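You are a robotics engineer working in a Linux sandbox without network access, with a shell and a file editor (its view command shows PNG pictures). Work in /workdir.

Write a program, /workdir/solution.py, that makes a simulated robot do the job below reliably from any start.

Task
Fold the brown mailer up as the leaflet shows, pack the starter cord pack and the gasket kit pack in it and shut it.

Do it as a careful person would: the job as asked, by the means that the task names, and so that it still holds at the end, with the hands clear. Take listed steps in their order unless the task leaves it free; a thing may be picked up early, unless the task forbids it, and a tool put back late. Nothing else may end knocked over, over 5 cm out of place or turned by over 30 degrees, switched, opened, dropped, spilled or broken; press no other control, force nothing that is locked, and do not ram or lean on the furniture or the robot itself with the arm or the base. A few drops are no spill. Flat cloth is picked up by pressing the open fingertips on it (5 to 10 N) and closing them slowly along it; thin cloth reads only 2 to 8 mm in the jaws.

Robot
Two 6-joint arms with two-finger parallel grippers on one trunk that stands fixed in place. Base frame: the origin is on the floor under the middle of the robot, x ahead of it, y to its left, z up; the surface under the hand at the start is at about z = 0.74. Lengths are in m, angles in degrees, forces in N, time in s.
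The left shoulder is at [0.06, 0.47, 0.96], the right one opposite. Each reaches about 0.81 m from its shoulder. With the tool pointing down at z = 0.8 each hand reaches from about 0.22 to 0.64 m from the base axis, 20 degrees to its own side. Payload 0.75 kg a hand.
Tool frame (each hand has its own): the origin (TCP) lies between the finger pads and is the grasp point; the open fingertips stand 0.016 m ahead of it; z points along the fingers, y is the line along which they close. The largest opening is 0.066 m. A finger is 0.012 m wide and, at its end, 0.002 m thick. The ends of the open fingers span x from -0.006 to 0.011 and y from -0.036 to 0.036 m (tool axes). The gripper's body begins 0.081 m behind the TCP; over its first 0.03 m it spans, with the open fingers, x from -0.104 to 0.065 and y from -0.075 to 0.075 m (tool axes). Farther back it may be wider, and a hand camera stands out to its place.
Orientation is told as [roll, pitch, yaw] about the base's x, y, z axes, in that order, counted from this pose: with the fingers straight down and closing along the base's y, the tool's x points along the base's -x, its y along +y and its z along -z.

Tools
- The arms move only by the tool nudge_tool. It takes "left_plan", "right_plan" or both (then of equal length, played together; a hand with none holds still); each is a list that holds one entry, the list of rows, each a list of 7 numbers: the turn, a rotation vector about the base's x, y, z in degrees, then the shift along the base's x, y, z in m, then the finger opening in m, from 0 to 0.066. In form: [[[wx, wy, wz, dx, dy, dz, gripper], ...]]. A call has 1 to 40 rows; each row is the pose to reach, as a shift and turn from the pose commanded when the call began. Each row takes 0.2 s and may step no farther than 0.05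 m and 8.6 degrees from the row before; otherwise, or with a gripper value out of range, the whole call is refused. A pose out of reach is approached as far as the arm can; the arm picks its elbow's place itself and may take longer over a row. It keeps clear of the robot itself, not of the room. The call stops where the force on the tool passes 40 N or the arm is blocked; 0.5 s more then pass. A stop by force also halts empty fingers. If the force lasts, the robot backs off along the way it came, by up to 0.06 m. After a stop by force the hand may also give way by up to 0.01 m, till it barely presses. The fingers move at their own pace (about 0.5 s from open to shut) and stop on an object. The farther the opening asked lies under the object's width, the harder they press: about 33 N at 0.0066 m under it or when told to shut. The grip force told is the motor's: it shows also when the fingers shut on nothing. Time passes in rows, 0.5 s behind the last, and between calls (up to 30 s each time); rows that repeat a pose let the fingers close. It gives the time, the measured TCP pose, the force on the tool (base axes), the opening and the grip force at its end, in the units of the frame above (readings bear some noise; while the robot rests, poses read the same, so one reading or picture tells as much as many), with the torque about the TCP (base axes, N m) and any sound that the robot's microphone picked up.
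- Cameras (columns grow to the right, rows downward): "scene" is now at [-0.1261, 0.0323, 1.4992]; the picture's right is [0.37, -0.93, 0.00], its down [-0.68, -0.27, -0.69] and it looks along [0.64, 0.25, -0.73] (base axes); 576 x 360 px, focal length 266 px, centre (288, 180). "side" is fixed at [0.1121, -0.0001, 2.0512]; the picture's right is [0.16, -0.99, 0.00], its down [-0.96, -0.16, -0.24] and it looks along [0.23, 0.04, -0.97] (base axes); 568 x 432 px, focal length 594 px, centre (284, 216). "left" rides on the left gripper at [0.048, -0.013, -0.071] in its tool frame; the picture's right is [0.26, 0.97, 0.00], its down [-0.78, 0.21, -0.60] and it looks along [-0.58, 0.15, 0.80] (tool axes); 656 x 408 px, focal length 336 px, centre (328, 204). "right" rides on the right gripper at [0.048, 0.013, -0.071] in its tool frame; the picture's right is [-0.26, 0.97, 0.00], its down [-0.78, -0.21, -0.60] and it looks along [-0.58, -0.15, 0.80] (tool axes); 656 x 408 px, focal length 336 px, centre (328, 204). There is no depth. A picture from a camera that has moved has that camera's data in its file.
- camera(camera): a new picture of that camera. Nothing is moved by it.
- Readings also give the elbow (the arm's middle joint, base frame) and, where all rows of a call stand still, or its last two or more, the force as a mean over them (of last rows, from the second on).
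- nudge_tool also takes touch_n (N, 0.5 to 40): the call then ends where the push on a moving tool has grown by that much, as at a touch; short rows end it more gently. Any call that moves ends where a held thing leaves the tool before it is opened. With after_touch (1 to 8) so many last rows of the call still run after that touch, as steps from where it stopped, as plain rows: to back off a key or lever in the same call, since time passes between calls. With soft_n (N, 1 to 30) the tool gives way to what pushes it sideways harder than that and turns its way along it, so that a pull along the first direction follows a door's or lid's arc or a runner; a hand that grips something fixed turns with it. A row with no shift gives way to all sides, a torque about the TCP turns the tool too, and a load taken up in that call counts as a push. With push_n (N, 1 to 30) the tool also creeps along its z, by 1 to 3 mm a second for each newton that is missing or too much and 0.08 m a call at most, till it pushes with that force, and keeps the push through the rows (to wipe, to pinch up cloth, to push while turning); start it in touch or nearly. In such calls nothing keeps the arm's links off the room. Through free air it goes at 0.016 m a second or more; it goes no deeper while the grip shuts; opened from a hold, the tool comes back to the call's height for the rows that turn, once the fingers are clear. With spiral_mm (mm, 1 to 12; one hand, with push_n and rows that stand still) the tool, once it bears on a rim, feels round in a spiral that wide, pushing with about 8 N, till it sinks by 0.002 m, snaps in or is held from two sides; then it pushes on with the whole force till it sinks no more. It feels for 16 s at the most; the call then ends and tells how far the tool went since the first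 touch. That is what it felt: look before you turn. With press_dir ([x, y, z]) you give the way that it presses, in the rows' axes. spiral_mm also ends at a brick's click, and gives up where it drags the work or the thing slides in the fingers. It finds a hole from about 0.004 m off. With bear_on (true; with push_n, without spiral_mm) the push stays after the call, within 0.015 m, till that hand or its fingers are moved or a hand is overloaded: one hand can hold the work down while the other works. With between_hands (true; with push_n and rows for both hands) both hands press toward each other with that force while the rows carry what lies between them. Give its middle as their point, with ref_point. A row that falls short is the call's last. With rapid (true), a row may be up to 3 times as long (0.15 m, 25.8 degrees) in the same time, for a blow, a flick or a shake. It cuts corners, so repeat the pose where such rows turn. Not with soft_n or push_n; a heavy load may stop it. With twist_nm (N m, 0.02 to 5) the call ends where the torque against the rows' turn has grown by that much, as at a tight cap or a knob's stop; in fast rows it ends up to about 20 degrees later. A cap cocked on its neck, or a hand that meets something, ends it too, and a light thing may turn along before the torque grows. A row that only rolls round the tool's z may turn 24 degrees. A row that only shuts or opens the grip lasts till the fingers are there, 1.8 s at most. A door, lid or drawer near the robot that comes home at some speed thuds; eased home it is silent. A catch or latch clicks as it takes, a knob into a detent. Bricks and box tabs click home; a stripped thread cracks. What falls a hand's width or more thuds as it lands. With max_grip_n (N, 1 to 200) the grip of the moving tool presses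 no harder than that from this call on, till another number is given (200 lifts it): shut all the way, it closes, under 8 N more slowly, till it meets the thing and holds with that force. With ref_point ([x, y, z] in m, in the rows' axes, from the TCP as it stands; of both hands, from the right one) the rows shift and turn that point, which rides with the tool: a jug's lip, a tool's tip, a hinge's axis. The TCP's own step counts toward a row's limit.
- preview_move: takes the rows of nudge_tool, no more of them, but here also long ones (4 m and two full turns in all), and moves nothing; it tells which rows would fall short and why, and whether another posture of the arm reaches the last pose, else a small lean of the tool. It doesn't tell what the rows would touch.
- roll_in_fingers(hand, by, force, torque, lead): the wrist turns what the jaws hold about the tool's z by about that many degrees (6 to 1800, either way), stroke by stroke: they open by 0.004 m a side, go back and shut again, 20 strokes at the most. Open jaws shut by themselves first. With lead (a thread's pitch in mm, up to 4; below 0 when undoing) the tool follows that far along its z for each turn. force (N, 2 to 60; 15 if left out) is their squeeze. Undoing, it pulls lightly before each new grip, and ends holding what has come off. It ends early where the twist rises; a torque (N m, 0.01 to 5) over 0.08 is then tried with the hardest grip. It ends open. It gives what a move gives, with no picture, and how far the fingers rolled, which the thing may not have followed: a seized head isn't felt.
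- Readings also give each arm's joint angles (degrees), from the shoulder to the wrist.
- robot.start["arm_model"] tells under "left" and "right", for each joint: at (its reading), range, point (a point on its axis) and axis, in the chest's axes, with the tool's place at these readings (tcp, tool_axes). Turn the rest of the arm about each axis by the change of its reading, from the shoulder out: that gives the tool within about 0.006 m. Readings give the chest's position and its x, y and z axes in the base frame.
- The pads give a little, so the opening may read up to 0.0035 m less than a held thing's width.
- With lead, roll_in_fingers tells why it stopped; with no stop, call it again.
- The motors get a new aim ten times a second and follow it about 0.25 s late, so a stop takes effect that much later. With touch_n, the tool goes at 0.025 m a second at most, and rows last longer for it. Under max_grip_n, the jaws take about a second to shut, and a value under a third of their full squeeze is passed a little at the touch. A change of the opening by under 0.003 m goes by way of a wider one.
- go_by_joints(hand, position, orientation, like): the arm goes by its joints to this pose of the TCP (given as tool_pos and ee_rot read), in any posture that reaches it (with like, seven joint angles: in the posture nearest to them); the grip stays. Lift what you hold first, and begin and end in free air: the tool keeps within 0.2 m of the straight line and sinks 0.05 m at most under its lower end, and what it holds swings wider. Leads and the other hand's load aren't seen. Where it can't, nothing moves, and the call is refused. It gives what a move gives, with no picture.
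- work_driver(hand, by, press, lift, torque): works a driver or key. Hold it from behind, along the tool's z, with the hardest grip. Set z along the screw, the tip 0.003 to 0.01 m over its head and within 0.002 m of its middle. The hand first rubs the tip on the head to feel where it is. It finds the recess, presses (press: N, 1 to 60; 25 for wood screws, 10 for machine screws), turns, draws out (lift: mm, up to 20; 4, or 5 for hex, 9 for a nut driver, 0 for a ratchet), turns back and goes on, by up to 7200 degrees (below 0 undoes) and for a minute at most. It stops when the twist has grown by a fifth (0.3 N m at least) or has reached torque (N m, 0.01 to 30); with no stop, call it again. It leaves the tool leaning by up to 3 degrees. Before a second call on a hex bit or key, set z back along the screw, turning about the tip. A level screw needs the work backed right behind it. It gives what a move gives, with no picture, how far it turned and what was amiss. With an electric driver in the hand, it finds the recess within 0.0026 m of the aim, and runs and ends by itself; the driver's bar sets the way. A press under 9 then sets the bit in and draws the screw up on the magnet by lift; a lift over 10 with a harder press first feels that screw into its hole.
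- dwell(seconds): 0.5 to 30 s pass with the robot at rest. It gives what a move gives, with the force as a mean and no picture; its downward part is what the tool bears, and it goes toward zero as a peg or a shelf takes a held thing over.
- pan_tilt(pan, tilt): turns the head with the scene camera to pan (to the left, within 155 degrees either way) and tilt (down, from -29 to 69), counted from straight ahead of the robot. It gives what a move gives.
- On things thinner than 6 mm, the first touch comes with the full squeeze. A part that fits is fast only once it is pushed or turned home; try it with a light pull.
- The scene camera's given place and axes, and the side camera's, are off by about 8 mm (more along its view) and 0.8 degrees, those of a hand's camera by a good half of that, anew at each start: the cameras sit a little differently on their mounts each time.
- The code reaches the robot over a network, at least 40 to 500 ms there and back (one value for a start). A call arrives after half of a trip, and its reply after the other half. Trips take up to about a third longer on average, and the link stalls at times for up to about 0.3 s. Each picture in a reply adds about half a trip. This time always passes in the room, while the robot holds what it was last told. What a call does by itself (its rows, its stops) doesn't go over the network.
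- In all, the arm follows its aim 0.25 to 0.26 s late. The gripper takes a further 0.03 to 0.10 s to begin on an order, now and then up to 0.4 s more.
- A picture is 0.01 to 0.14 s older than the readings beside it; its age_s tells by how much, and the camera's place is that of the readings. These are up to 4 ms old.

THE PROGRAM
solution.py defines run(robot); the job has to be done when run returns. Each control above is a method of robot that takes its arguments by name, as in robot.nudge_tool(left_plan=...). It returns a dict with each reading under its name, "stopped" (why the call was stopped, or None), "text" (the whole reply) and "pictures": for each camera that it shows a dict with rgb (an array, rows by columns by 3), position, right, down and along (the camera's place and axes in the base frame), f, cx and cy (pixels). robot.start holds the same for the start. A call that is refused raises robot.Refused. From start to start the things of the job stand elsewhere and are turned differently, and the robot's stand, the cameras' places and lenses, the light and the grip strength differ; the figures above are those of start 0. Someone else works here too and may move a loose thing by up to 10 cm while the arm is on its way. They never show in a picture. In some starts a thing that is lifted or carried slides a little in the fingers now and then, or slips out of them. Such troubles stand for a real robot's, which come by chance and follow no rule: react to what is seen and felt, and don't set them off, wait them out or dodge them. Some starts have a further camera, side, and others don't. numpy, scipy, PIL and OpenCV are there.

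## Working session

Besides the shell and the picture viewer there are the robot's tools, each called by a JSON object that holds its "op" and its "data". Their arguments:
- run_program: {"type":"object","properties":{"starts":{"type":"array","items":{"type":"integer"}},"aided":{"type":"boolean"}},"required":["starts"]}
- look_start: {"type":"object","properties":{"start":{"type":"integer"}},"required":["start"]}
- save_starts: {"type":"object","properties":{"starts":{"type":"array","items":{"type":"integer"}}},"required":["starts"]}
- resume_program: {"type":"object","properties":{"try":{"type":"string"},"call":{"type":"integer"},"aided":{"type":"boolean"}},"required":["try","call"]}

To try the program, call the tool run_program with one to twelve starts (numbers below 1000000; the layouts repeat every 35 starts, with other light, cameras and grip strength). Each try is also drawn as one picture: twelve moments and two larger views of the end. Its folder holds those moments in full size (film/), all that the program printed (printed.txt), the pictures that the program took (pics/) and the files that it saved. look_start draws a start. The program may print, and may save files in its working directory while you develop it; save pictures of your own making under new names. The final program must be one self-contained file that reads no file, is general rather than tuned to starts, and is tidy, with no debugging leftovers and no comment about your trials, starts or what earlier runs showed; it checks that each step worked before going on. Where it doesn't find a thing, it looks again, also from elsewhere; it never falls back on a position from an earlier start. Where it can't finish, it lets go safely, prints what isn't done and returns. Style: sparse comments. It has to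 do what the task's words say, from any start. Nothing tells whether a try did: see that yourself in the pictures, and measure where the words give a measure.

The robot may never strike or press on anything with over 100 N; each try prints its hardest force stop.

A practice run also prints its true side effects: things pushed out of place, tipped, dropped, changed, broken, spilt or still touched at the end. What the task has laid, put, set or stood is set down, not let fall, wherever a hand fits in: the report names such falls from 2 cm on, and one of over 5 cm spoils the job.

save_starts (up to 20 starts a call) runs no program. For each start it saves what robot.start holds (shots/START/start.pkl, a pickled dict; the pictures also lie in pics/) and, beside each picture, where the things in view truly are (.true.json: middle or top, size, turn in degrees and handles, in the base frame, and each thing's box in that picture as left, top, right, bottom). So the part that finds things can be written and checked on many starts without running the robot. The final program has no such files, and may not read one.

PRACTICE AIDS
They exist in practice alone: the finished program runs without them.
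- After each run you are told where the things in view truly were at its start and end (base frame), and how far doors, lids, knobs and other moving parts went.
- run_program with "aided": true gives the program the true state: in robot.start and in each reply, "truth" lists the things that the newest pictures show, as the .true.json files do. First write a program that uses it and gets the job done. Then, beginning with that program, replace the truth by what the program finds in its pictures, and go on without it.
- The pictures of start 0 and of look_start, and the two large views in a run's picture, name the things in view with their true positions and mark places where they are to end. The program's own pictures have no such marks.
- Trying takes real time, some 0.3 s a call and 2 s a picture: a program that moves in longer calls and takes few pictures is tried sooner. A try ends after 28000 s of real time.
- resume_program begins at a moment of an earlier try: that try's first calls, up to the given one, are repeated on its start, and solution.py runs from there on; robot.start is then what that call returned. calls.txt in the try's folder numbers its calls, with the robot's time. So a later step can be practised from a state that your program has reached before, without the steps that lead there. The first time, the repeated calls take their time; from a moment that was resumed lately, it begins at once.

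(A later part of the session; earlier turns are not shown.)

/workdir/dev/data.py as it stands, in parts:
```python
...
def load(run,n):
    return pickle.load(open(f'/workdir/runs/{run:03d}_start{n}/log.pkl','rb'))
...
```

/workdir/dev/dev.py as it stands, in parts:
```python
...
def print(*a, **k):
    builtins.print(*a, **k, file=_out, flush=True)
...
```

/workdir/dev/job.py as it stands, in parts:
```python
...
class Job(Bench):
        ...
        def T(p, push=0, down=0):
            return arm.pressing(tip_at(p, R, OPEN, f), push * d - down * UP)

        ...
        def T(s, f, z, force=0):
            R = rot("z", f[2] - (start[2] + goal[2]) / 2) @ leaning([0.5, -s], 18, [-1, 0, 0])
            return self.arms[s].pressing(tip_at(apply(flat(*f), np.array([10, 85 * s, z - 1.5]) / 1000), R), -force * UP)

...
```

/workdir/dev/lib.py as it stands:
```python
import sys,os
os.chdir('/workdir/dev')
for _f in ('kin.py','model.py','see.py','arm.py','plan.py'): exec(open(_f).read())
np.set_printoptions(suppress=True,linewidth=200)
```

```bash
cd /workdir/dev; sed -n 260,470p job.py; cat main.py dev.py e32.py mock.py sum.sh
```

```text
        self.go(s, shift(T(65), 0.05 * self.way(0, s) + 0.04 * UP))
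        self.st(s, "off")
        self.angles[name] = 88

    def straighten(self, e, s):
        """Pulls a wall upright by its ear."""
        wall, ear = WALL[e], ear_of(e, s)
        R = rot(self.way(0, -1), 20 + 8 * e) @ leaning(self.way(0, -s), 10, self.way(1, 0))

        def T(t):
            p = self.on(ear, 98 * e, 120 * s, **{wall: t, ear: 90})
            return tip_at(p, self.eased(s, p, rot(self.way(0, -e), t - 85) @ R))

        self.hold_inside(-s)
        first = self.angles[wall]
        self.fly(s, back_off(T(first), 0.05), 0.03)
        self.go(s, T(first), step=0.015)
        self.go(s, T(first), 0, hold=3)
        self.st(s, "gripped")
        self.go(s, [T(t) for t in np.linspace(first, 96, 6)[1:]], hold=2)
        self.st(s, "pulled")
        self.go(s, T(96), 0.03, hold=2)
        self.go(s, back_off(T(96), 0.05))
        self.st(s, "off")
        self.angles[wall] = 86

    def side(self, s):
        """Stands an outer wall up and rolls its inner wall over the ears."""
        outer, top, inner = (k + SIDE[s] for k in ("outer", "top", "inner"))
        d, camera = self.way(0, -s), self.way(1, 0)

        def T(raised, roll, tilt, gap=None):
            edge = self.on(inner, -12, 223.4 * s, -3.5, **{outer: raised, top: roll / 2, inner: roll / 2})
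            lean = max(raised + roll, 89)
            p = edge + 0.012 * (cos(lean) * d - sin(lean) * UP)
            R = self.eased(s, p, rot(self.way(0, -1), np.interp(raised + roll, [150, 220], [0, 16])) @ leaning(d, tilt, camera))
            if gap is None:
                gap = min(OPEN, ((p - self.point(0, 94.7 * s, 0)) @ d - 0.001) / cos(tilt))
            return tip_at(p, R, gap, np.sign(R[:, 1] @ d)), gap

        def through(*steps):
            self.go(s, *zip(*[T(*x) for x in steps]), step=0.007)
            self.st(s, f"side{steps[-1][:2]}", -s)

        self.hold_inside(-s)
        self.lift(s, self.point(0, 223.4 * s, 0), self.way(0, -s), 0.064, self.way(1, 0))
        self.observe("side lifted")
        d, camera = self.way(0, -s), self.way(1, 0)
        bent = self.angles[outer] + self.angles[top] + self.angles[inner]
        p = apply(T(0, bent, 24, 0)[0], [0.0033, 0, 0.0156]) - 0.02 * d
        self.go(s, [tip_at(p + z * UP, self.eased(s, p, leaning(d, 24, camera))) for z in (0.03, 0)], 0, step=0.015)
        through((0, bent, 24, 0), (5, 27, 24, 0), (16, 29, 24, 0), (30, 32, 24, 0), (45, 35, 24, 0.03), (60, 38, 24, OPEN), (75, 40, 24, OPEN), (90, 45, 24, OPEN))
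        through((90, 62, 24, OPEN), (90, 80, 24), (90, 100, 22))
        through((90, 115, 17), (90, 130, 12), (90, 143, 8))
        self.pinch(s)

    def pinch(self, s):
        """Squeezes the double wall, rocking it so that the tabs ride over the base, and pushes them into their slots."""
        h, d, rig = NAME[s], self.way(0, -s), self.rig

        def T(tilt, z, gap=0.01):
            p = self.point(-10, 94.5 * s, z)
            R = self.eased(s, p, rot(self.way(0, -1), 16) @ leaning(d, tilt, self.way(1, 0)))
            return tip_at(p, R, gap, -np.sign(R[:, 1] @ d))

        rig.clicks = 0
        rig.move(**{h: [T(3, 18, 0.032), T(-3, 9, 0.026)]}, grip={h: [0.032, 0.026]}, step=0.005, hold=2)
        self.st(s, "down", -s)
        z = (self.tip(s, -s)[2] - TABLE) * 1000
        for _ in range(4):
            rig.move(**{h: [T(-3, z, 0.022), T(0, z, 0.016), T(4, z), T(0, z)]}, grip={h: 0}, step=0.003, turn=1.5, hold=1, max_grip_n=200)
            self.st(s, "squeezed", -s)
            rig.move(**{h: T(0, z - 1)}, grip={h: 0}, hold=5, max_grip_n=8)
            rig.move(**{h: T(0, z - 13)}, step=0.004, hold=5)
            self.st(s, "pushed", -s)
            if rig.clicks >= 2:
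                break
        self.go(s, T(0, z), 0.035, hold=3, max_grip_n=200)
        self.go(s, back_off(T(0, z), 0.08))
        self.st(s, "off", -s)
        if rig.clicks:
            self.angles.update({"outer" + SIDE[s]: 90, "top" + SIDE[s]: 80, "inner" + SIDE[s]: 99})

    def pick(self, s):
        """Grips the pack of side s, and gives its pose in the tool's frame."""
        P = self.packs.pop(s)
        P = min((P @ flat(0, 0, a, 0) for a in (0, 180)), key=lambda P: abs(self.arms[s].joints_for(P @ GRASP)[5] + 20))
        self.fly(s, shift(P @ GRASP, 0.05 * UP), OPEN)
        self.observe(f"over pack {s}")
        self.go(s, P @ GRASP, step=0.012)
        self.go(s, P @ GRASP, 0, hold=3)
        self.st(s, "gripped")
        return P

    def set_down(self, s, P, rise):
        self.go(s, P @ GRASP, step=0.012, hold=1)
        self.st(s, "down")
        self.go(s, P @ GRASP, PACKS[s][1] + 0.007, hold=2)
        self.go(s, shift(P @ GRASP, rise * UP), step=0.02)
        self.packs[s] = P
        self.rest(s)

    def park(self, s, x, y):
        """Moves a pack out of the way, just clear of the table."""
        P = self.pick(s)
        goal = flat(x, y, 180, P[2, 3])
        self.go(s, shift(P @ GRASP, 0.014 * UP), step=0.01)
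        self.go(s, shift(goal @ GRASP, 0.014 * UP), by_joints=True)
        self.set_down(s, goal, 0.05)

    def pack(self, s):
        """Puts the pack of side s into that side of the mailer."""
        P = self.pick(s)
        self.go(s, shift(P @ GRASP, 0.09 * UP))
        goal = self.B @ flat(0.0065 - 0.0015 * s, 0.031 * s, 180, PACKS[s][2] / 2 + 0.002)
        self.fly(s, shift(goal @ GRASP, 0.085 * UP), load=0.055)
        self.observe(f"carried {s}")
        self.set_down(s, goal, 0.08)

    def crease_tuck(self, s=1):
        """Bends the tuck flap over by a twist of the wrist, bearing down so that the mailer stays put."""

        def T(t):
            R = tool([-cos(60), -s * sin(60), 0], [0, 0, s])
            return self.B @ fold({**self.angles, "lid": -0.1 * t, "tuck": t})["tuck"] @ pose(np.array([266, 52 * s, 0]) / 1000, R)

        self.fly(s, back_off(T(0), 0.06), 0.045)
        self.go(s, T(0), step=0.015)
        self.go(s, T(0), 0, hold=3)
        self.st(s, "gripped")
        self.go(s, [self.arms[s].pressing(T(t), -6 * UP) for t in np.linspace(0, 108, 15)[1:]])
        self.st(s, "twisted")
        self.rig.wait(4)
        self.go(s, [T(t) for t in np.linspace(108, 60, 5)[1:]])
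        self.go(s, T(60), 0.03, hold=2)
        self.go(s, back_off(T(60), 0.06))
        self.st(s, "off")
        self.angles["tuck"] = 58
        self.rest(s)

    def by_wing(self, s, lid, wing, yaw, push=0, down=0):
        gap = 0.002 + 0.02 * np.tan(np.radians(max(wing - yaw, 0)))
        p = self.on("wing" + SIDE[s], 178, 118 * s, -2.2, lid=lid, **{"wing" + SIDE[s]: wing})
        d = self.way(sin(yaw), -s * cos(yaw))
        R = tool(d * sin(WING_TILT) - UP * cos(WING_TILT), np.cross(UP, d))
        return self.arms[s].pressing(tip_at(p, R, gap, s), push * self.way(0, -s) - down * UP)

    def astride(self, lid, tuck=None, off=0):
        """The left hand's pose and opening with one fingertip on the lid and the other on the tuck flap, or level ahead of it."""
        P = self.on("lid", 193.3, 15, -1.5, lid=lid)
        Q = P - OPEN * self.way(1, 0) if tuck is None else self.on("tuck", 265.3, 15, -1.5, lid=lid, tuck=tuck)
        y = unit(P - Q)
        R = tool(np.cross(y, self.way(0, -1)) * cos(22) + self.way(0, -1) * sin(22), y)
        return back_off(pose((P + Q) / 2 - R @ [-0.0015, 0, 0.0156], R), off), min(OPEN, np.linalg.norm(P - Q))

    def shut(self):
        """Leads both wings down into the mailer, then the tuck flap, and presses the lid home."""
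        T, lid = self.by_wing, self.angles["lid"]

        def through(*steps, **options):
            self.go(1, *zip(*[self.astride(*x) for x in steps]), step=0.005, turn=4, hold=1, **options)
            self.st(1, f"astride{steps[-1]}")

        def leave(s, yaw):
            self.go(s, T(s, 44, 87, yaw), 0.026, hold=3, max_grip_n=200)
            self.go(s, shift(T(s, 44, 87, yaw), -0.05 * self.way(sin(yaw), -s * cos(yaw))), step=0.015)
            self.st(s, "left wing")

        for s in NAME:
            self.fly(s, back_off(self.wing_start(s, lid), 0.05), 0.04, flip=True)
        self.both(lambda s: T(s, lid, 0, 0), step=0.015)
        self.both(lambda s: T(s, lid, 0, 0), 0, hold=3)
        self.st(1, "gripped"), self.st(-1, "gripped")
        self.both(lambda s: [T(s, lid * (1 - t / 82), t, t) for t in np.linspace(0, 82, 9)[1:]])
        self.both(lambda s: [T(s, 0, 88, 82, 3), T(s, 0, 94, 82, 6)], step=0.003, hold=2, max_grip_n=10)
        self.st(1, "pushed"), self.st(-1, "pushed")
        self.both(lambda s: [T(s, t, 94, 82, 6, 2) for t in np.linspace(0, 44, 13)[1:]], step=0.005, hold=1)
        self.both(lambda s: T(s, 44, 87, 82.5 - 4.5 * s, 0, 2), step=0.004, hold=2)
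        self.st(1, "eased"), self.st(-1, "eased")
        leave(1, 78)
        self.angles.update(lid=37, wingL=85, wingR=87)
        self.observe("wings in")
        lid, tuck = self.angles["lid"], self.angles["tuck"]
        self.fly(1, self.astride(lid, tuck, 0.04)[0], OPEN)
        self.observe("over lid")
        through((lid, tuck, 0.008), (lid, tuck + 4))
        leave(-1, 87)
        self.rest(-1)
        self.observe("astride")
        through((lid + 4, 70), (lid + 8, 80), (lid + 10, 92), (lid + 12, 103), (60, 103), (66, 103), (70, 101))
        self.observe("tucked")
        through((72,))
        through((80,), (88,), (94,), (98,))
        self.rig.wait(10)
        through((88,), (75,))
        self.go(1, shift(self.arms[1].aim, 0.05 * UP))
        self.angles.update(lid=90, tuck=88, wingL=89, wingR=89)
        self.rest(1)

    def wing_start(self, s, lid):
        self.arms[s].flip = True
        T = self.by_wing(s, lid, 0, 0)
        self.arms[s].flip = bool(self.arms[s].q[4] < 0)
        return T


WING_TILT = 72


class Packer(Job):
    def until(self, done, action, tries=3):
        for _ in range(tries):
            if done():
                return
            try:
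                action()
            except Failed as trouble:
                print("Trying again:", trouble)
                self.withdraw()
            self.observe("after")
        if not done():
            raise Failed("it didn't work in several tries")

    def withdraw(self):
        for s, arm in self.arms.items():
            if s not in self.holding and arm.at[2, 3] < 1.0:
                self.rig.move(**{arm.name: arm.aim}, grip={arm.name: min(OPEN, arm.gap + 0.025)}, hold=2, max_grip_n=200)
                self.rig.move(**{arm.name: back_off(arm.aim, 0.05)})
        self.rest(1, -1)

    def clear_table(self):
        self.observe("start")
        reach = max(apply(F, SLABS[k].corners)[:, 1].max() for k, F in placed(self.B, {}).items())
        x, y, _ = place(self.packs[1])
        self.until(lambda: self.packs[1][1, 3] > 0.37, lambda: self.park(1, np.clip(x, 0.33, 0.48), max(0.4, reach + 0.075)))
        y = min(-0.295, self.packs[-1][1, 3])
        self.until(lambda: self.packs[-1][1, 3] < (-0.285 if self.packs[-1][0, 3] > 0.51 else -0.36), lambda: self.park(-1, 0.525, y))

    def turn_blank(self):
        self.m = m = 1 if place(self.B)[2] > 0 else -1
        goal = np.array([0.335, 0.02 * m, 35 * m])
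        self.until(lambda: self.near(goal, 0.015, 6), lambda: self.drag(goal))

    def raise_front(self):
        m = self.m
        self.until(lambda: self.angles["front"] > 75, lambda: self.wall(-1, -m, np.array([0.34, 0.02 * m, 35 * m])))

    def raise_back(self):
        m = self.m
        self.until(lambda: self.angles["back"] > 75, lambda: self.wall(1, m, np.array([0.4, -0.01 * m, 9 * m])))

    def centre(self):
        self.until(lambda: self.near(HOME, 0.012, 4), lambda: self.slide(-self.m, HOME))

    def ears(self):
        for s in (-1, 1):
            for e in (1, -1):
                self.until(lambda: self.angles[ear_of(e, s)] > 78, lambda: self.ear(e, s))

    def square(self):
        for e in (-1, 1):
            self.until(lambda: self.angles[WALL[e]] > 83.5, lambda: self.straighten(e, 1))

    def roll(self, s):
        self.until(lambda: self.angles["inner" + SIDE[s]] > 85, lambda: self.side(s), 1)

    def put_in(self, s):
        self.rest(1, -1)
        self.observe("before pack")
        self.until(lambda: np.abs(apply(inv(self.B), self.packs[s][:3, 3])).max() < 0.06, lambda: self.pack(s))

    def crease(self):
        self.until(lambda: self.angles["tuck"] > 45, self.crease_tuck)

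    def close(self):
        self.until(lambda: self.angles["lid"] > 85, self.shut, 1)

    def steps(self):
        return [("find the mailer", self.survey), ("clear the table", self.clear_table), ("turn the mailer", self.turn_blank),
                ("raise the front wall", self.raise_front), ("raise the back wall", self.raise_back), ("centre the mailer", self.centre),
                ("fold the ears in", self.ears), ("square the walls", self.square),
                ("roll the left side", lambda: self.roll(1)), ("roll the right side", lambda: self.roll(-1)),
                ("pack the starter cord", lambda: self.put_in(1)), ("pack the gasket kit", lambda: self.put_in(-1)),
                ("crease the tuck flap", self.crease), ("shut the lid", self.close)]

import builtins, pickle, glob, traceback
_out = open('out.txt', 'w')
def print(*a, **k):
    builtins.print(*a, **k, file=_out, flush=True)
np.set_printoptions(suppress=True,linewidth=200)
SHORT = {'front wall':'front','back wall':'back','lid':'lid','tuck flap':'tuck'}
for _s,_S in (('left','L'),('right','R')):
    SHORT.update({_s+' front ear':'fear'+_S,_s+' back ear':'bear'+_S,_s+' outer wall':'outer'+_S,_s+' wall top':'top'+_S,_s+' inner wall':'inner'+_S,_s+' lid wing':'wing'+_S})
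class Proxy:
    def __init__(p,robot):
        p.robot,p.start,p.Refused,p.log,p.job=robot,robot.start,robot.Refused,[],None
        p.T=dict(A={},B=None,packs={},C=np.eye(4),step=0,tilt=0,fresh={}); p.tag=None; p.take(robot.start)
    def take(p,r):
        for t in r.get('truth') or []:
            n=t['name']
            if 'now' in t: k=SHORT.get(n[13:],n); p.T['A'][k]=t['now']; p.T['fresh'][k]=len(p.log)
            if n=='brown mailer': p.T['B']=flat(*t['centre'][:2],t['yaw']+90); p.T['tilt']=t['tilt']
            for s,m in ((1,'starter cord pack'),(-1,'gasket kit pack')):
                if n==m: p.T['packs'][s]=flat(*t['centre'][:2],t['yaw'],t['centre'][2]); p.T['fresh'][s]=t['tilt']
    def snap(p):
        j=p.job
        if j and p.log: p.log[-1]['state']=pickle.dumps(({k:v for k,v in j.__dict__.items() if k not in('rig','arms','views')},{h:a.__dict__ for h,a in j.rig.arms.items()},{k:v for k,v in j.rig.__dict__.items() if k not in('robot','arms','r')},p.T))
    def __getattr__(p,name):
        def call(**kw):
            p.snap(); r=getattr(p.robot,name)(**kw)
            p.log.append(dict({**(p.job.rig.r if name=='camera' else {}),**r},cam=kw.get('camera'),tag=p.tag)); p.take(r)
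            if r.get('stopped') or 'out of reach' in r['text']: print(f'#{len(p.log)} STOP',(r['stopped'] or 'out of reach')[:110])
            return r
        return call
    def save(p):
        p.snap(); pickle.dump(p.log,open('log.pkl','wb'))
        pickle.dump([{k:v for k,v in e.items() if k!='pictures'} for e in p.log],open('lite.pkl','wb'))
def fest(a):
    J=jacobian(a.name,a.q)[:3]; return np.linalg.solve(J@np.diag(1/SPRING)@J.T,a.aim[:3,3]-a.at[:3,3])
_f=lambda v,n=0:'('+','.join(f'%.{n}f'%x for x in v)+')'
def _st(j,s,tag='',f=0):
    p=j.rig.robot; T=p.T; a=j.arms[s]; r=j.rig.r
    tip=apply(inv(j.B),j.tip(s,f))*1000+[0,0,1.5]; last=p.__dict__.setdefault('last',{})
    ch=' '.join(f'{k}={v:.0f}' for k,v in sorted(T['A'].items()) if abs(v-last.get(k,0))>1.5); last.update({k:v for k,v in T['A'].items() if abs(v-last.get(k,0))>1.5})
    box='' if T['B'] is None else 'box'+_f(place(inv(j.B)@T['C']@T['B'])*[1e3,1e3,1])+(f" t{T['tilt']}" if T['tilt'] else '')
    print(f'#{len(p.log)}',tag,a.name[0],'tip',_f(tip),'push',_f(j.B[:3,:3].T@fest(a)),'F%.0f'%np.linalg.norm(r[a.name+'_ft_force']),'g%.0f'%(a.gap*1000),box,ch,'click'*r['text'].partition('heard:')[2].count('click'))
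Bench.st=_st
def _truth_observe(j,tag='',**kw):
    p=j.rig.robot; T=p.T; p.tag=tag
    j.rig.look('scene',*HANDS)
    p.snap(); p.log[-1]['before']=p.log[-1]['state']; p.tag=None
    j.B=T['C']@T['B']; j.angles.update(T['A'])
    for s in T['packs']:
        if s in j.packs or tag=='start': j.packs[s]=T['C']@T['packs'][s]
    last=p.__dict__.setdefault('last',{})
    ch=' '.join(f'{k}={v:.0f}' for k,v in sorted(T['A'].items()) if abs(v-last.get(k,0))>1.5); last.update(T['A'])
    print(f'#{len(p.log)} OBS',tag,_f(place(j.B)*[1e3,1e3,1]),ch)
def devrun(robot,first=None,last=99,extra=None):
    p=Proxy(robot); j=p.job=Packer(Rig(p))
    if robot.start['time']>0:
        n,k=open('/workdir/dev/resume.txt').read().split()[:2]
        p.log=pickle.load(open(f'/workdir/runs/{n}/lite.pkl','rb'))[:int(k)]
        J,A,R,p.T=pickle.loads(p.log[-1]['state']); j.__dict__.update(J); j.rig.__dict__.update(R); p.take(robot.start)
        for h in HANDS: j.rig.arms[h].__dict__.update(A[h],q=j.rig.arms[h].q)
        print('resumed',n,k,robot.start['time'],p.log[-1]['time'])
        for h,a in j.rig.arms.items(): j.rig.command(h,a.cmd)
    try:
        if extra: extra(j)
        for i,(name,step) in enumerate(j.steps()):
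            if (p.T['step'] if first is None else first)<=i<=last:
                p.T['step']=i; print(f'== #{len(p.log)} {i} {name} t={j.rig.r["time"]:.0f}'); step()
                if i==0 and p.T['B'] is not None: p.T['C']=j.B@inv(p.T['B'])
        else: print('DONE',j.rig.r['time'])
    except Exception:
        print('FAILED',traceback.format_exc()[-300:])
    finally: p.save()
Bench.observe=_truth_observe
def run(robot): devrun(robot)
import sys,os,time
os.makedirs('/tmp/mock',exist_ok=True); os.chdir('/tmp/mock')
exec(open('/workdir/solution.py').read())
class Mock:
    class Refused(Exception): pass
    def __init__(s,x,y,yaw):
        s.C={h:pose([.35,.18*SIGN[h],1.03],DOWN) for h in HANDS}; s.flip=dict.fromkeys(HANDS,False); s.g=dict.fromkeys(HANDS,.066); s.t=0; s.B=flat(x,y,yaw); s.job=None
        s.packs={1:flat(.45,.31,30,.7495),-1:flat(.45,-.26,70,.749)}; s.A={}; s.n=0; s.start=s.read()
    def q(s,h):
        q=ik(h,s.C[h],s.flip[h]); return q+sag(q)
    def read(s,text=''):
        r=dict(stopped=None,text=text,time=s.t); s.n+=1
        for h in HANDS:
            q=s.q(h); T=fk(h,q)[0]
            r.update({h+'_tool_pos':T[:3,3],h+'_ee_rot':to_rpy(T[:3,:3]),h+'_joint angles':np.insert(q,2,0),h+'_finger_gap':s.g[h],h+'_ft_force':np.zeros(3),h+'_grasp_force':0})
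        return r
    def sync(s):
        j=s.job
        if j.B is not None and j.rig.robot.__dict__.get('T',{}).get('step',1)>0: s.B=j.B; s.A=dict(j.angles)
        s.packs.update(j.packs)
    def nudge_tool(s,left_plan=None,right_plan=None,**o):
        assert not(left_plan and right_plan) or len(left_plan[0])==len(right_plan[0])
        for h,p in zip(HANDS,(left_plan,right_plan)):
            if p:
                R=np.array([[0]*7]+p[0]); assert 1<len(R)<=41 and np.linalg.norm(np.diff(R[:,3:6],axis=0),axis=1).max()<=.05 and 0<=R[:,6].min() and R[:,6].max()<=.066
                r=Rot.from_rotvec(R[:,:3],degrees=True); assert np.degrees((r[1:]*r[:-1].inv()).magnitude()).max()<=8.6
                s.C[h]=pose(s.C[h][:3,3]+R[-1,3:6],r[-1].as_matrix()@s.C[h][:3,:3]); n=len(R)
                low=s.C[h][2,3]<.93; s.g[h]=max(R[-1,6],.002*low)
                for k,P in list(s.packs.items()):
                    if np.linalg.norm(P[:3,3]-s.C[h][:3,3])<.035 and R[-1,6]==0 and k==SIGN[h]: s.held=(h,k)
                if getattr(s,'held',(0,))[0]==h:
                    k=s.held[1]; s.packs[k]=fk(h,s.q(h))[0]@inv(GRASP); s.g[h]=max(s.g[h],PACKS[k][1]-.002)
                    if R[-1,6]>.05: del s.held
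        s.t+=.5+.2*n; return s.read('heard: click, click' if o.get('max_grip_n')==8 else '')
    def go_by_joints(s,hand,position,orientation,like): s.C[hand]=pose(position,from_rpy(orientation)); s.flip[hand]=like[5]<0; s.t+=2; return s.read()
    def dwell(s,seconds): s.t+=seconds; return s.read()
    def pan_tilt(s,pan,tilt): return s.read()
    def camera(s,camera):
        s.sync(); s.n+=1
        if camera=='scene': P=pose([-.13,0,1.49],rot('y',34)@np.array([[0,0,1],[-1,0,0],[0,-1,0.]])); H,W,f=360,576,266
        else: P=fk(camera,s.q(camera))[0]@MOUNT[camera]; H,W,f=408,656,336
        pic=dict(rgb=np.full((H,W,3),150,np.uint8),position=P[:3,3],right=P[:3,0],down=P[:3,1],along=P[:3,2],f=f,cx=W/2,cy=H/2)
        v=View(pic,np.ones(3,np.float32)); polys=[(apply(F,SLABS[k].corners),np.array((225,185,135))*(.75+.25*abs(F[2,2]))) for k,F in placed(s.B,s.A).items()]
        polys+=[(apply(F,SLABS[k].corners),(40,120,50) if k>0 else (50,80,170)) for k,F in s.packs.items()]
        if camera!='scene': polys+=[(apply(P@inv(MOUNT[camera]),(np.vstack([FINGER,FINGER[[0,4]]+[0,0,-.02]])+[0,s.g[camera]/2,0])*[1,k,1]),(40,40,40)) for k in (1,-1)]
        for X,c in polys:
            m=np.zeros((H,W),np.uint8); v.paint(m,X); pic['rgb'][m>0]=c
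        tr=[dict(name='brown mailer',centre=s.B[:3,3],yaw=place(s.B)[2]-90,tilt=0)]+[dict(name=m,centre=s.packs[k][:3,3],yaw=place(s.packs[k])[2],tilt=0) for k,m in ((1,'starter cord pack'),(-1,'gasket kit pack'))]
        tr+=[dict(name='brown mailer '+n,now=s.A.get(k,0)) for n,k in globals().get('SHORT',{}).items()]
        return dict(text='',pictures={camera:pic},truth=tr)
m=Mock(.33,.04,float(sys.argv[1]) if sys.argv[1:] else 10)
_i=Bench.__init__
def _j(self,rig): _i(self,rig); m.job=self
Bench.__init__=_j
t0=time.time(); run(m); sys.stdout.write(f'mock {m.n} calls {m.t:.0f} s sim, {time.time()-t0:.0f} s real\n')
#!/bin/bash
for d in /workdir/runs/$1_*; do echo "--- $(basename $d)"; grep -E "STOP|Trying|FAILED|DONE|Not done" $d/out.txt | cut -c1-150; grep == $d/out.txt | tail -1; tail -${2:-2} $d/out.txt | cut -c1-200; done
```

```bash
cd /workdir/runs; ls | tail -8; sed -n '/== .* 6 fold/,$p' 064_start10/out.txt | cut -c1-190; echo; sed -n '/== .* 8 roll/,$p' 064_start8/out.txt | cut -c1-190;  echo; sed -n '/== .* 8 roll/,$p' 064_start15/out.txt | cut -c1-190
```

```text
063_start1
063_start10
063_start15
063_start8
064_start1
064_start10
064_start15
064_start8
== #181 6 fold the ears in t=368
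#188 OBS held inside (394,1,-0) 
#192 bearR r tip (34,-53,18) push (3,3,-3) F11 g0 box(-0,1,0) back=77 bearR=153 
#195 off r tip (18,-163,58) push (1,0,-0) F11 g0 box(-0,1,0) bearR=90 
#199 OBS after (394,3,-0) 
#202 fearR r tip (-32,-54,16) push (-1,1,0) F10 g0 box(-1,-0,0) fearR=150 front=81 
#205 off r tip (-20,-162,57) push (-1,-3,3) F10 g0 box(-1,-0,0) fearR=89 
#209 OBS after (393,3,-0) 
#220 OBS held inside (392,1,-0) 
#224 bearL l tip (37,54,20) push (3,-3,-2) F11 g0 box(-1,-1,0) bearL=155 
#227 off l tip (19,163,63) push (5,-4,-4) F10 g0 box(-1,-1,0) bearL=92 
#231 OBS after (391,0,-0) 
#234 fearL l tip (-33,53,18) push (-1,0,1) F10 g0 box(0,0,0) fearL=152 
#237 off l tip (-23,164,60) push (1,-1,-0) F10 g0 box(0,0,0) fearL=90 
#241 OBS after (391,0,-0) 
== #241 7 square the walls t=518
#245 gripped l tip (-35,89,48) push (-0,1,1) F5 g4 box(0,0,0)  
#246 pulled l tip (-25,89,41) push (2,-0,-2) F15 g3 box(0,0,0) front=92 
#248 off l tip (-22,98,89) push (-1,1,1) F7 g31 box(0,0,0) front=87 
#252 OBS after (391,0,-0) 
#255 gripped l tip (39,89,50) push (-0,0,-0) F11 g3 box(-1,-0,0) bearL=88 
#256 pulled l tip (24,90,43) push (1,-1,-3) F9 g3 box(-1,-0,0) back=92 
#258 off l tip (-8,100,76) push (-1,0,2) F11 g30 box(-1,-0,0) back=86 
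#262 OBS after (390,0,-0) 
== #262 8 roll the left side t=556
#265 pushed l tip (-1,223,-1) push (-1,-5,-2) F15 g66 box(0,-1,0)  
#266 lifted l tip (-0,198,47) push (-1,-2,-1) F6 g66 box(1,-1,0) innerL=39 topL=16 
#271 OBS side lifted (391,-1,-0) innerL=15 topL=2
#273 side(90, 45) l tip (-10,121,81) push (-1,-0,-1) F9 g66 box(0,-0,0) bearL=89 innerL=35 outerL=87 topL=14 
#274 side(90, 100) l tip (-7,97,43) push (1,-3,-3) F6 g58 box(0,-0,0) innerL=77 outerL=89 topL=22 
#275 side(90, 143) l tip (-8,96,28) push (0,-1,-3) F11 g39 box(0,-0,0) bearL=91 innerL=122 topL=17 
#276 down l tip (-4,98,19) push (1,-5,-11) F35 g26 box(2,-2,-1) innerL=132 outerL=90 topL=31 
#277 squeezed l tip (-9,94,18) push (-1,0,1) F11 g8 box(-1,-1,1) innerL=120 topL=60 
#279 pushed l tip (-8,94,14) push (3,-4,-10) F14 g9 box(-1,-1,1)  
#280 squeezed l tip (-11,95,15) push (-1,1,4) F9 g8 box(-2,-0,2)  
#282 pushed l tip (-10,95,14) push (4,-4,-11) F19 g9 box(-2,-0,1)  
#283 squeezed l tip (-11,96,15) push (-1,1,4) F10 g8 box(-3,1,2)  
#285 pushed l tip (-9,95,12) push (3,-4,-8) F16 g9 box(-2,-0,1)  
#286 squeezed l tip (-12,96,13) push (-1,1,6) F12 g8 box(-4,1,2)  
#288 pushed l tip (-10,96,12) push (3,-4,-9) F26 g9 box(-3,1,2)  
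#290 off l tip (-32,107,94) push (-1,1,2) F9 g35 box(-3,1,2) bearL=88 innerL=72 outerL=52 topL=34 
#294 OBS after (388,0,2) 
FAILED lambda: self.angles["inner" + SIDE[s]] > 85, lambda: self.side(s), 1)
    ~~~~~~~~~~^^^^^^^^^^^^^^^^^^^^^^^^^^^^^^^^^^^^^^^^^^^^^^^^^^^^^^^^^^^^^^^^^^^^^^
  File "solution.py", line 1121, in until
    raise Failed("it didn't work in several tries")
<run_path>.Failed: it didn't work in several tries


== #331 8 roll the left side t=746
#334 pushed l tip (-2,222,-1) push (0,-5,-2) F16 g66 box(0,-1,-0)  
#335 lifted l tip (-3,196,48) push (-0,-2,-2) F6 g66 box(0,-1,-0) innerL=36 outerL=2 topL=18 
#340 OBS side lifted (389,-2,-1) innerL=14 outerL=0 topL=4
#342 side(90, 45) l tip (-11,122,81) push (0,-1,-2) F11 g66 box(0,0,-0) bearL=89 innerL=28 outerL=89 topL=14 
#343 side(90, 100) l tip (-8,95,45) push (1,-2,-3) F6 g58 box(0,0,-0) innerL=44 topL=50 
#344 side(90, 143) l tip (-10,95,28) push (1,-1,-4) F12 g40 box(1,-1,-0) innerL=41 topL=95 
#345 down l tip (-4,95,23) push (2,-5,-14) F38 g27 box(4,-4,-1) innerL=64 topL=97 
#346 squeezed l tip (-10,93,23) push (0,0,-0) F10 g8 box(1,-1,1) innerL=112 topL=68 
#348 pushed l tip (-9,94,15) push (2,-2,-7) F11 g9 box(1,-1,1) innerL=100 topL=80 clickclick
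#350 off l tip (-34,109,96) push (0,-0,3) F9 g35 box(1,-1,1)  
#354 OBS after (390,-3,0) 
== #354 9 roll the right side t=797
#364 OBS held inside (389,-1,0) 
#367 pushed r tip (-0,-224,-1) push (-1,5,-1) F17 g66 box(0,1,-0)  
#368 lifted r tip (0,-200,49) push (-1,4,-3) F9 g66 box(0,2,-0) innerR=38 topR=14 
#373 OBS side lifted (389,1,0) innerR=14 topR=-1
#375 side(90, 45) r tip (-10,-122,81) push (-0,0,-0) F13 g66 box(0,-0,-0) innerR=32 outerR=90 topR=10 
#376 side(90, 100) r tip (-8,-96,45) push (1,2,-4) F8 g58 box(0,-0,-0) innerR=51 topR=43 
#377 side(90, 143) r tip (-8,-96,28) push (0,1,-3) F13 g39 box(0,-0,-0) innerR=61 topR=78 
#378 STOP stopped in row 3 (right hand): the held thing left the tool; the commanded pose is now the measured one
FAILED obot,name)(**kw)
                ~~~~~~~~~~~~~~~~~~~~~^^^^^^
           ~~~~~~~~~~~~^^
Refused: it found no way there; nothing moved


== #258 8 roll the left side t=574
#261 pushed l tip (-1,224,-1) push (-0,-6,-3) F16 g66 box(-0,-1,-0)  
#262 lifted l tip (0,200,50) push (-0,-4,-4) F8 g66 box(-0,-1,-0) innerL=36 topL=17 
#267 OBS side lifted (388,-0,1) innerL=13 topL=2
#269 side(90, 45) l tip (-11,122,82) push (1,-2,-3) F12 g66 box(0,0,-0) bearL=89 innerL=32 outerL=88 topL=14 
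#270 side(90, 100) l tip (-8,96,43) push (0,-1,-1) F6 g58 box(0,0,-0) innerL=43 outerL=90 topL=54 
#271 side(90, 143) l tip (-9,96,27) push (0,-1,-3) F10 g40 box(0,0,-0) bearL=91 innerL=40 topL=98 
#272 STOP stopped in row 3 (left hand): the held thing left the tool; the commanded pose is now the measured one
FAILED obot,name)(**kw)
                ~~~~~~~~~~~~~~~~~~~~~^^^^^^
           ~~~~~~~~~~~~^^
Refused: it found no way there; nothing moved
```

```bash
cd /workdir/dev; cat data.py sheet.py; cat fake.py | head -60; cat t51.py
```

```text
from lib import *
import pickle,glob
def load(run,n):
    return pickle.load(open(f'/workdir/runs/{run:03d}_start{n}/log.pkl','rb'))
def pics(L,cam=None,tag=None):
    return [e for e in L if e.get('cam') and (cam is None or e['cam']==cam) and (tag is None or e['tag']==tag)]
def bgr(e): return np.ascontiguousarray(np.asarray(e['pictures'][e['cam']]['rgb'])[...,::-1]).astype(np.uint8)
S62=[15,8,17,11,12,10,0,1,20,31,32,6]
import sys,glob,cv2,numpy as np,os
def sheet(ims,cols=3,w=600,out='/tmp/m.png',labels=None):
    h=int(w*408/656); T=[]
    for i,im in enumerate(ims):
        s=min(w/im.shape[1],h/im.shape[0]); im=cv2.resize(im,None,fx=s,fy=s,interpolation=cv2.INTER_AREA if s<1 else cv2.INTER_CUBIC)
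        t=np.zeros((h,w,3),np.uint8); t[:min(h,im.shape[0]),:min(w,im.shape[1])]=im[:h,:w]
        if labels: cv2.putText(t,labels[i],(4,16),0,0.5,(0,0,0),3); cv2.putText(t,labels[i],(4,16),0,0.5,(0,255,255),1)
        T.append(t)
    while len(T)%cols: T.append(np.zeros((h,w,3),np.uint8))
    cv2.imwrite(out,np.vstack([np.hstack(T[i:i+cols]) for i in range(0,len(T),cols)]))
if __name__=='__main__':
    fs=sys.argv[3:]
    sheet([cv2.imread(f) for f in fs],int(sys.argv[1]),int(sys.argv[2]),labels=[os.path.basename(f) for f in fs])
from lib import *
exec(open('job.py').read())
class Fake:
    def __init__(s):
        s.arms={h:Arm(h) for h in HANDS}; s.r={}; s.job=None; s.low=[]; s.clicks=2
        for h in HANDS: s.jump(h,REST)
        s.reset()
    def reset(s): s.lo={}; s.hi={}; s.bad=0; s.cl={}
    def jump(s,h,q):
        a=s.arms[h]; a.aim=a.cmd=a.true(q); a.q=q; a.flip=q[4]<0
    def look(s,*a): pass
    def wait(s,*a): pass
    def move(s,step=0.03,turn=7,hold=0,grip=None,by_joints=False,**o):
        s.clicks=2
        ways={h:o[h] for h in HANDS if h in o}; ways={h:[w] if isinstance(w,np.ndarray) else list(w) for h,w in ways.items()}
        for k in range(len(next(iter(ways.values())))):
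            A={h:s.arms[h].aim for h in ways}
            n=max(1,int(max(max(apart(A[h],w[k])[0]/0.02,apart(A[h],w[k])[1]/15) for h,w in ways.items())))
            for t in (np.arange(n)+1)/n:
                for h,w in ways.items():
                    a=s.arms[h]; qa,qb=a.joints_for(A[h]),a.joints_for(w[k])
                    T=a.true(qa+(qb-qa)*t) if by_joints and qa is not None and qb is not None else between(A[h],w[k],t)
                    g=(grip or {}).get(h,a.grip); a.grip=g if np.isscalar(g) else g[k]; a.gap=max(a.grip,.002)
                    a.aim=T; q=a.joints_for(T)
                    if q is None: s.bad+=1; continue
                    a.q=q; s.lo[h]=np.minimum(s.lo.get(h,q),q); s.hi[h]=np.maximum(s.hi.get(h,q),q)
                    C,r=spheres(a,q,a.grip); C=C[0]; m=C[:,2]-r<TABLE+.024; s.low+=list(np.c_[C[m],r[m]])
                    o2=s.arms['left' if h=='right' else 'right']; C2,r2=spheres(o2,o2.q,o2.grip)
                    for kk,v in (('plate',(np.hypot(np.maximum(C[:,0]-PLATE[0],0),np.maximum(C[:,2]-PLATE[1],0))-r).min()),('other',(np.linalg.norm(C[:,None]-C2,axis=2)-r[:,None]-r2).min()),('leaf',(.63+.15*(C[:,2]-TABLE)-C[:,0]-r).min())):
                        s.cl[kk]=min(v,s.cl.get(kk,1))
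    def report(s,tag):
        odd=[f'{h[0]}q{i+1} {s.lo[h][i]:.0f}..{s.hi[h][i]:.0f}' for h in s.lo for i in range(6) if s.lo[h][i]<LIMITS[i,0]+5 or s.hi[h][i]>LIMITS[i,1]-5]
        odd+=[f'{h[0]}q5 {s.lo[h][4]:.0f}..{s.hi[h][4]:.0f}' for h in s.lo if min(abs(s.lo[h][4]),abs(s.hi[h][4]))<15]
        odd+=[f'{k} {v*1000:.0f}' for k,v in s.cl.items() if v<.012]
        if odd or s.bad: print('  ',tag,'UNREACH'*bool(s.bad),*odd)
        s.reset()
Job.observe=lambda j,*a,**k:None
Job.st=lambda j,s,tag='',f=0:j.rig.report(tag)
def fk_job(x,y,yaw,**A):
    b=Fake(); j=Job(b); b.job=j; j.B=flat(x,y,yaw); j.angles.update(A); return j
from fake import *
from t39 import truth
exec(open('job.py').read()); Job.observe=lambda j,*a,**k:None; Job.st=lambda j,s,tag='',f=0:j.rig.report(tag)
ims=[]
px=lambda p:np.stack([(0.66-p[...,1])*700,(0.72-p[...,0])*700],-1).astype(np.int32)
for m in (1,-1):
    im=np.full((420,800,3),255,np.uint8); j=fk_job(.33,.02*m,35*m)
    def blank(B,A,col=(120,170,220)):
        for k,F in placed(B,A).items():
            X=apply(F,PANELS[k][3])
            if X[:,2].max()<TABLE+.03: cv2.fillPoly(im,[px(X)],col)
    blank(j.B,{}); print('front'); j.wall(-1,-m,np.array([.33,.02*m,35*m]))
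    for d in ((-.02,.02*m,-12*m),(.0,-.02*m,12*m)):
        j.B=flat(*(np.array([.33,.02*m,35*m])+d)); blank(j.B,j.angles,(190,220,240)); j.angles['back']=0; print('back',d); j.wall(1,m,np.array([.4,-.01*m,9*m])); j.angles['back']=0
    j.angles['back']=88
    for d in ((0,0,0),(-.038,.021*m,-18*m)):
        j.B=flat(*(np.array([.4,-.01*m,9*m])+d)); blank(j.B,j.angles); print('slide'); j.slide(-m,HOME)
    blank(j.B,j.angles); print('ears')
    for s in (-1,1):
        for e in (1,-1): j.ear(e,s)
    j.angles.update(front=76,back=76); j.straighten(-1,1); j.straighten(1,1); print('sides')
    j.side(1); j.side(-1); j.rest(1,-1)
    for x,y,z,r in j.rig.low: cv2.circle(im,tuple(map(int,px(np.array([x,y])))),int(700*np.sqrt(r*r-max(z-TABLE-.024,0)**2)),(90,90,90),-1)
    if m>0: print('lid'); j.crease_tuck(); j.shut()
    for n in range(35):
        t=truth(n)
        if np.sign(t['brown mailer']['yaw']+90.01)!=m: continue
        for s,k,c in ((1,'starter cord pack',(0,150,0)),(-1,'gasket kit pack',(200,0,0))):
            if k in t: cv2.polylines(im,[px(apply(flat(*t[k]['centre'][:2],t[k]['yaw']),SLABS[s].corners[:4]))],True,c)
    for y in np.arange(-.4,.65,.1): cv2.line(im,tuple(map(int,px(np.array([.1,y])))),tuple(map(int,px(np.array([.7,y])))),(0,0,255)); cv2.putText(im,'%.1f'%y,tuple(map(int,px(np.array([.13,y])))),0,.5,(0,0,0))
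    for x in np.arange(.2,.7,.1): cv2.line(im,tuple(map(int,px(np.array([x,-.45])))),tuple(map(int,px(np.array([x,.65])))),(0,0,255)); cv2.putText(im,'%.1f'%x,tuple(map(int,px(np.array([x,.65])))),0,.5,(0,0,0))
    ims.append(im)
cv2.imwrite('/tmp/m.png',np.vstack(ims))
```

```bash
cd /workdir/dev; cat > t55.py <<'E'
import pickle,sys,numpy as np
def show(run,a,b,keys):
    L=pickle.load(open(f'/workdir/runs/{run}/lite.pkl','rb'))
    for i in range(a-1,min(b,len(L))):
        e=L[i]; T={t['name'][13:]:t['now'] for t in e.get('truth') or [] if 'now' in t}
        print(run,i+1,e.get('cam') or '',' '.join(f"{T.get(k,np.nan):6.1f}" for k in keys),'gf',e.get('left_grasp_force'),e.get('right_grasp_force'),'gap',e['left_finger_gap'],e['right_finger_gap'])
K=lambda s:['front wall','back wall']+[s+' '+k for k in ('front ear','back ear','outer wall','wall top','inner wall')]
if __name__=='__main__':
    print(K('s'))
    show('064_start10',272,280,K('left')); show('064_start8',341,348,K('left')); show('064_start8',374,378,K('right')); show('064_start15',268,272,K('left'))
E
python3 t55.py; ls ../runs/064_start10 ../runs/064_start10/film; python3 - <<'E'
import pickle
L=pickle.load(open('/workdir/runs/064_start10/lite.pkl','rb'))
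for t in L[274]['truth']:
    if 'mailer' in t['name']: print(t)
E
```

```text
['front wall', 'back wall', 's front ear', 's back ear', 's outer wall', 's wall top', 's inner wall']
064_start10 272    86.8   85.8   89.7   86.9    0.1    1.5   15.0 gf 22.1 21.7 gap 0.0 0.0
064_start10 273    86.8   85.7   89.7   89.1   86.8   13.6   34.7 gf 0.0 22.0 gap 0.0662 0.0
064_start10 274    86.8   85.7   89.7   90.0   88.8   21.5   77.0 gf 0.5 22.1 gap 0.0582 0.0
064_start10 275    86.7   85.7   89.8   91.2   89.4   16.8  121.9 gf 0.2 21.7 gap 0.0394 0.0
064_start10 276    86.7   85.7   90.1   90.0   90.5   31.1  132.1 gf 1.9 21.8 gap 0.0265 0.0
064_start10 277    86.9   85.9   89.9   89.9   90.4   59.8  119.8 gf 28.0 22.0 gap 0.0081 0.0
064_start10 278    86.9   85.9   90.0   90.0   90.4   59.9  119.6 gf 9.9 21.7 gap 0.0086 0.0
064_start10 279    86.9   85.9   90.0   90.0   90.4   60.5  119.1 gf 8.1 21.8 gap 0.0089 0.0
064_start10 280    86.9   85.9   89.9   89.9   90.4   60.4  119.2 gf 27.9 22.2 gap 0.0082 0.0
064_start8 341    86.6   85.8   89.2   86.9    0.2    3.8   13.5 gf 25.8 26.0 gap 0.0 0.0
064_start8 342    86.6   85.7   89.4   89.4   89.2   13.8   27.8 gf 0.1 25.4 gap 0.0661 0.0
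064_start8 343    86.6   85.7   89.5   90.0   89.4   49.8   43.9 gf 1.1 26.2 gap 0.0581 0.0
064_start8 344    86.5   85.6   89.4   89.3   88.7   95.1   41.2 gf 2.6 25.3 gap 0.04 0.0
064_start8 345    86.5   85.9   89.4   89.4   89.1   97.4   63.8 gf 4.2 25.5 gap 0.0274 0.0
064_start8 346    86.4   85.0   89.6   89.6   90.0   67.9  112.1 gf 33.2 25.4 gap 0.0081 0.0
064_start8 347    86.4   85.0   89.6   89.6   90.0   68.2  111.8 gf 8.3 25.7 gap 0.0089 0.0
064_start8 348    86.4   85.0   89.5   89.5   89.7   80.2  100.1 gf 5.5 25.5 gap 0.0091 0.0
064_start8 374    86.3   85.0   90.4   91.8    0.1   -1.3   14.0 gf 24.9 25.5 gap 0.0 0.0
064_start8 375    86.3   85.0   90.4    nan   90.4   10.0   32.2 gf 24.6 0.0 gap 0.0 0.0659
064_start8 376    86.3   85.0   91.1   91.8   90.4   43.3   50.6 gf 25.0 0.5 gap 0.0 0.0584
064_start8 377    86.3   85.0   90.6   92.1   89.5   78.4   60.6 gf 25.0 1.0 gap 0.0 0.0392
064_start8 378    86.2   85.0   89.4   89.3   88.7   93.3   59.1 gf 25.2 0.3 gap 0.0 0.0355
064_start15 268    86.6   86.2   90.1   87.0    0.2    1.8   13.1 gf 26.1 25.7 gap 0.0003 0.0002
064_start15 269    86.6   86.1   90.1   89.2   87.6   14.2   31.9 gf 0.1 25.2 gap 0.0661 0.0002
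064_start15 270    86.6   86.1   90.1   90.1   90.1   53.8   42.6 gf 0.9 26.0 gap 0.0582 0.0002
064_start15 271    86.5   86.1   91.0   91.2   89.1   97.5   40.5 gf 1.4 25.0 gap 0.0398 0.0002
064_start15 272    86.5   86.2   91.3   91.1   90.3   98.5   53.7 gf 0.5 25.5 gap 0.0327 0.0002
../runs/064_start10:
calls.txt
film
film.png
lite.pkl
log.pkl
out.txt
pics
printed.txt
solution.py

../runs/064_start10/film:
00_0s.png
01_39s.png
02_87s.png
03_130s.png
04_165s.png
05_218s.png
06_282s.png
07_368s.png
08_465s.png
09_519s.png
10_573s.png
11_627s.png
{'name': 'brown mailer', 'centre': [0.39, -0.005, 0.741], 'size': [0.186, 0.113, 0.003], 'yaw': -91.0, 'tilt': 0, 'foot_top_z': [0.74, 0.743]}
{'name': 'brown mailer inside', 'top': [0.394, -0.005, 0.743], 'size': [0.142, 0.086], 'yaw': -91.0}
{'name': 'brown mailer left inner wall', 'centre': [0.391, 0.066, 0.788], 'handles': [[0.391, 0.05, 0.771]], 'moves': 'turns', 'axis': [1.0, -0.02, 0.0], 'pivot': [0.391, 0.087, 0.811], 'now': 121.9, 'shut_open': [90.0, 0.0]}
{'name': 'brown mailer left front ear', 'centre': [0.358, 0.085, 0.773], 'handles': [[0.378, 0.085, 0.77]], 'moves': 'turns', 'axis': [0.06, 0.0, -1.0], 'pivot': [0.333, 0.086, 0.774], 'now': 89.8, 'shut_open': [90.0, 0.0]}
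{'name': 'brown mailer left outer wall', 'centre': [0.391, 0.088, 0.773], 'moves': 'turns', 'axis': [1.0, -0.02, 0.0], 'pivot': [0.391, 0.088, 0.741], 'now': 89.4, 'shut_open': [90.0, 0.0]}
{'name': 'brown mailer left wall top', 'centre': [0.391, 0.088, 0.808], 'moves': 'turns', 'axis': [1.0, -0.02, 0.0], 'pivot': [0.391, 0.089, 0.804], 'now': 16.8, 'shut_open': [90.0, 0.0]}
{'name': 'brown mailer left back ear', 'centre': [0.425, 0.083, 0.773], 'handles': [[0.405, 0.083, 0.771]], 'moves': 'turns', 'axis': [0.08, 0.0, 1.0], 'pivot': [0.45, 0.083, 0.774], 'now': 91.2, 'shut_open': [90.0, 0.0]}
{'name': 'brown mailer front wall', 'centre': [0.331, -0.004, 0.773], 'moves': 'turns', 'axis': [0.02, 1.0, 0.0], 'pivot': [0.333, -0.004, 0.741], 'now': 86.7, 'shut_open': [90.0, 0.0]}
{'name': 'brown mailer right front ear', 'centre': [0.354, -0.095, 0.773], 'handles': [[0.374, -0.096, 0.77]], 'moves': 'turns', 'axis': [-0.06, 0.0, 1.0], 'pivot': [0.329, -0.094, 0.774], 'now': 88.4, 'shut_open': [90.0, 0.0]}
{'name': 'brown mailer right back ear', 'centre': [0.421, -0.096, 0.773], 'handles': [[0.402, -0.095, 0.771]], 'moves': 'turns', 'axis': [-0.08, 0.0, -1.0], 'pivot': [0.447, -0.096, 0.774], 'now': 90.3, 'shut_open': [90.0, 0.0]}
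{'name': 'brown mailer back wall', 'centre': [0.448, -0.007, 0.773], 'moves': 'turns', 'axis': [-0.02, -1.0, 0.0], 'pivot': [0.446, -0.006, 0.741], 'now': 85.7, 'shut_open': [90.0, 0.0]}
{'name': 'brown mailer right outer wall', 'centre': [0.387, -0.13, 0.742], 'moves': 'turns', 'axis': [-1.0, 0.02, 0.0], 'pivot': [0.388, -0.099, 0.741], 'now': 0.4, 'shut_open': [90.0, 0.0]}
{'name': 'brown mailer left lid wing', 'centre': [0.457, 0.099, 0.859], 'handles': [[0.458, 0.121, 0.871]], 'moves': 'turns', 'axis': [0.07, 0.0, 1.0], 'pivot': [0.456, 0.075, 0.857], 'now': 0.1, 'shut_open': [90.0, 0.0]}
{'name': 'brown mailer right wall top', 'centre': [0.386, -0.165, 0.742], 'moves': 'turns', 'axis': [-1.0, 0.02, 0.0], 'pivot': [0.386, -0.162, 0.742], 'now': -0.0, 'shut_open': [90.0, 0.0]}
```

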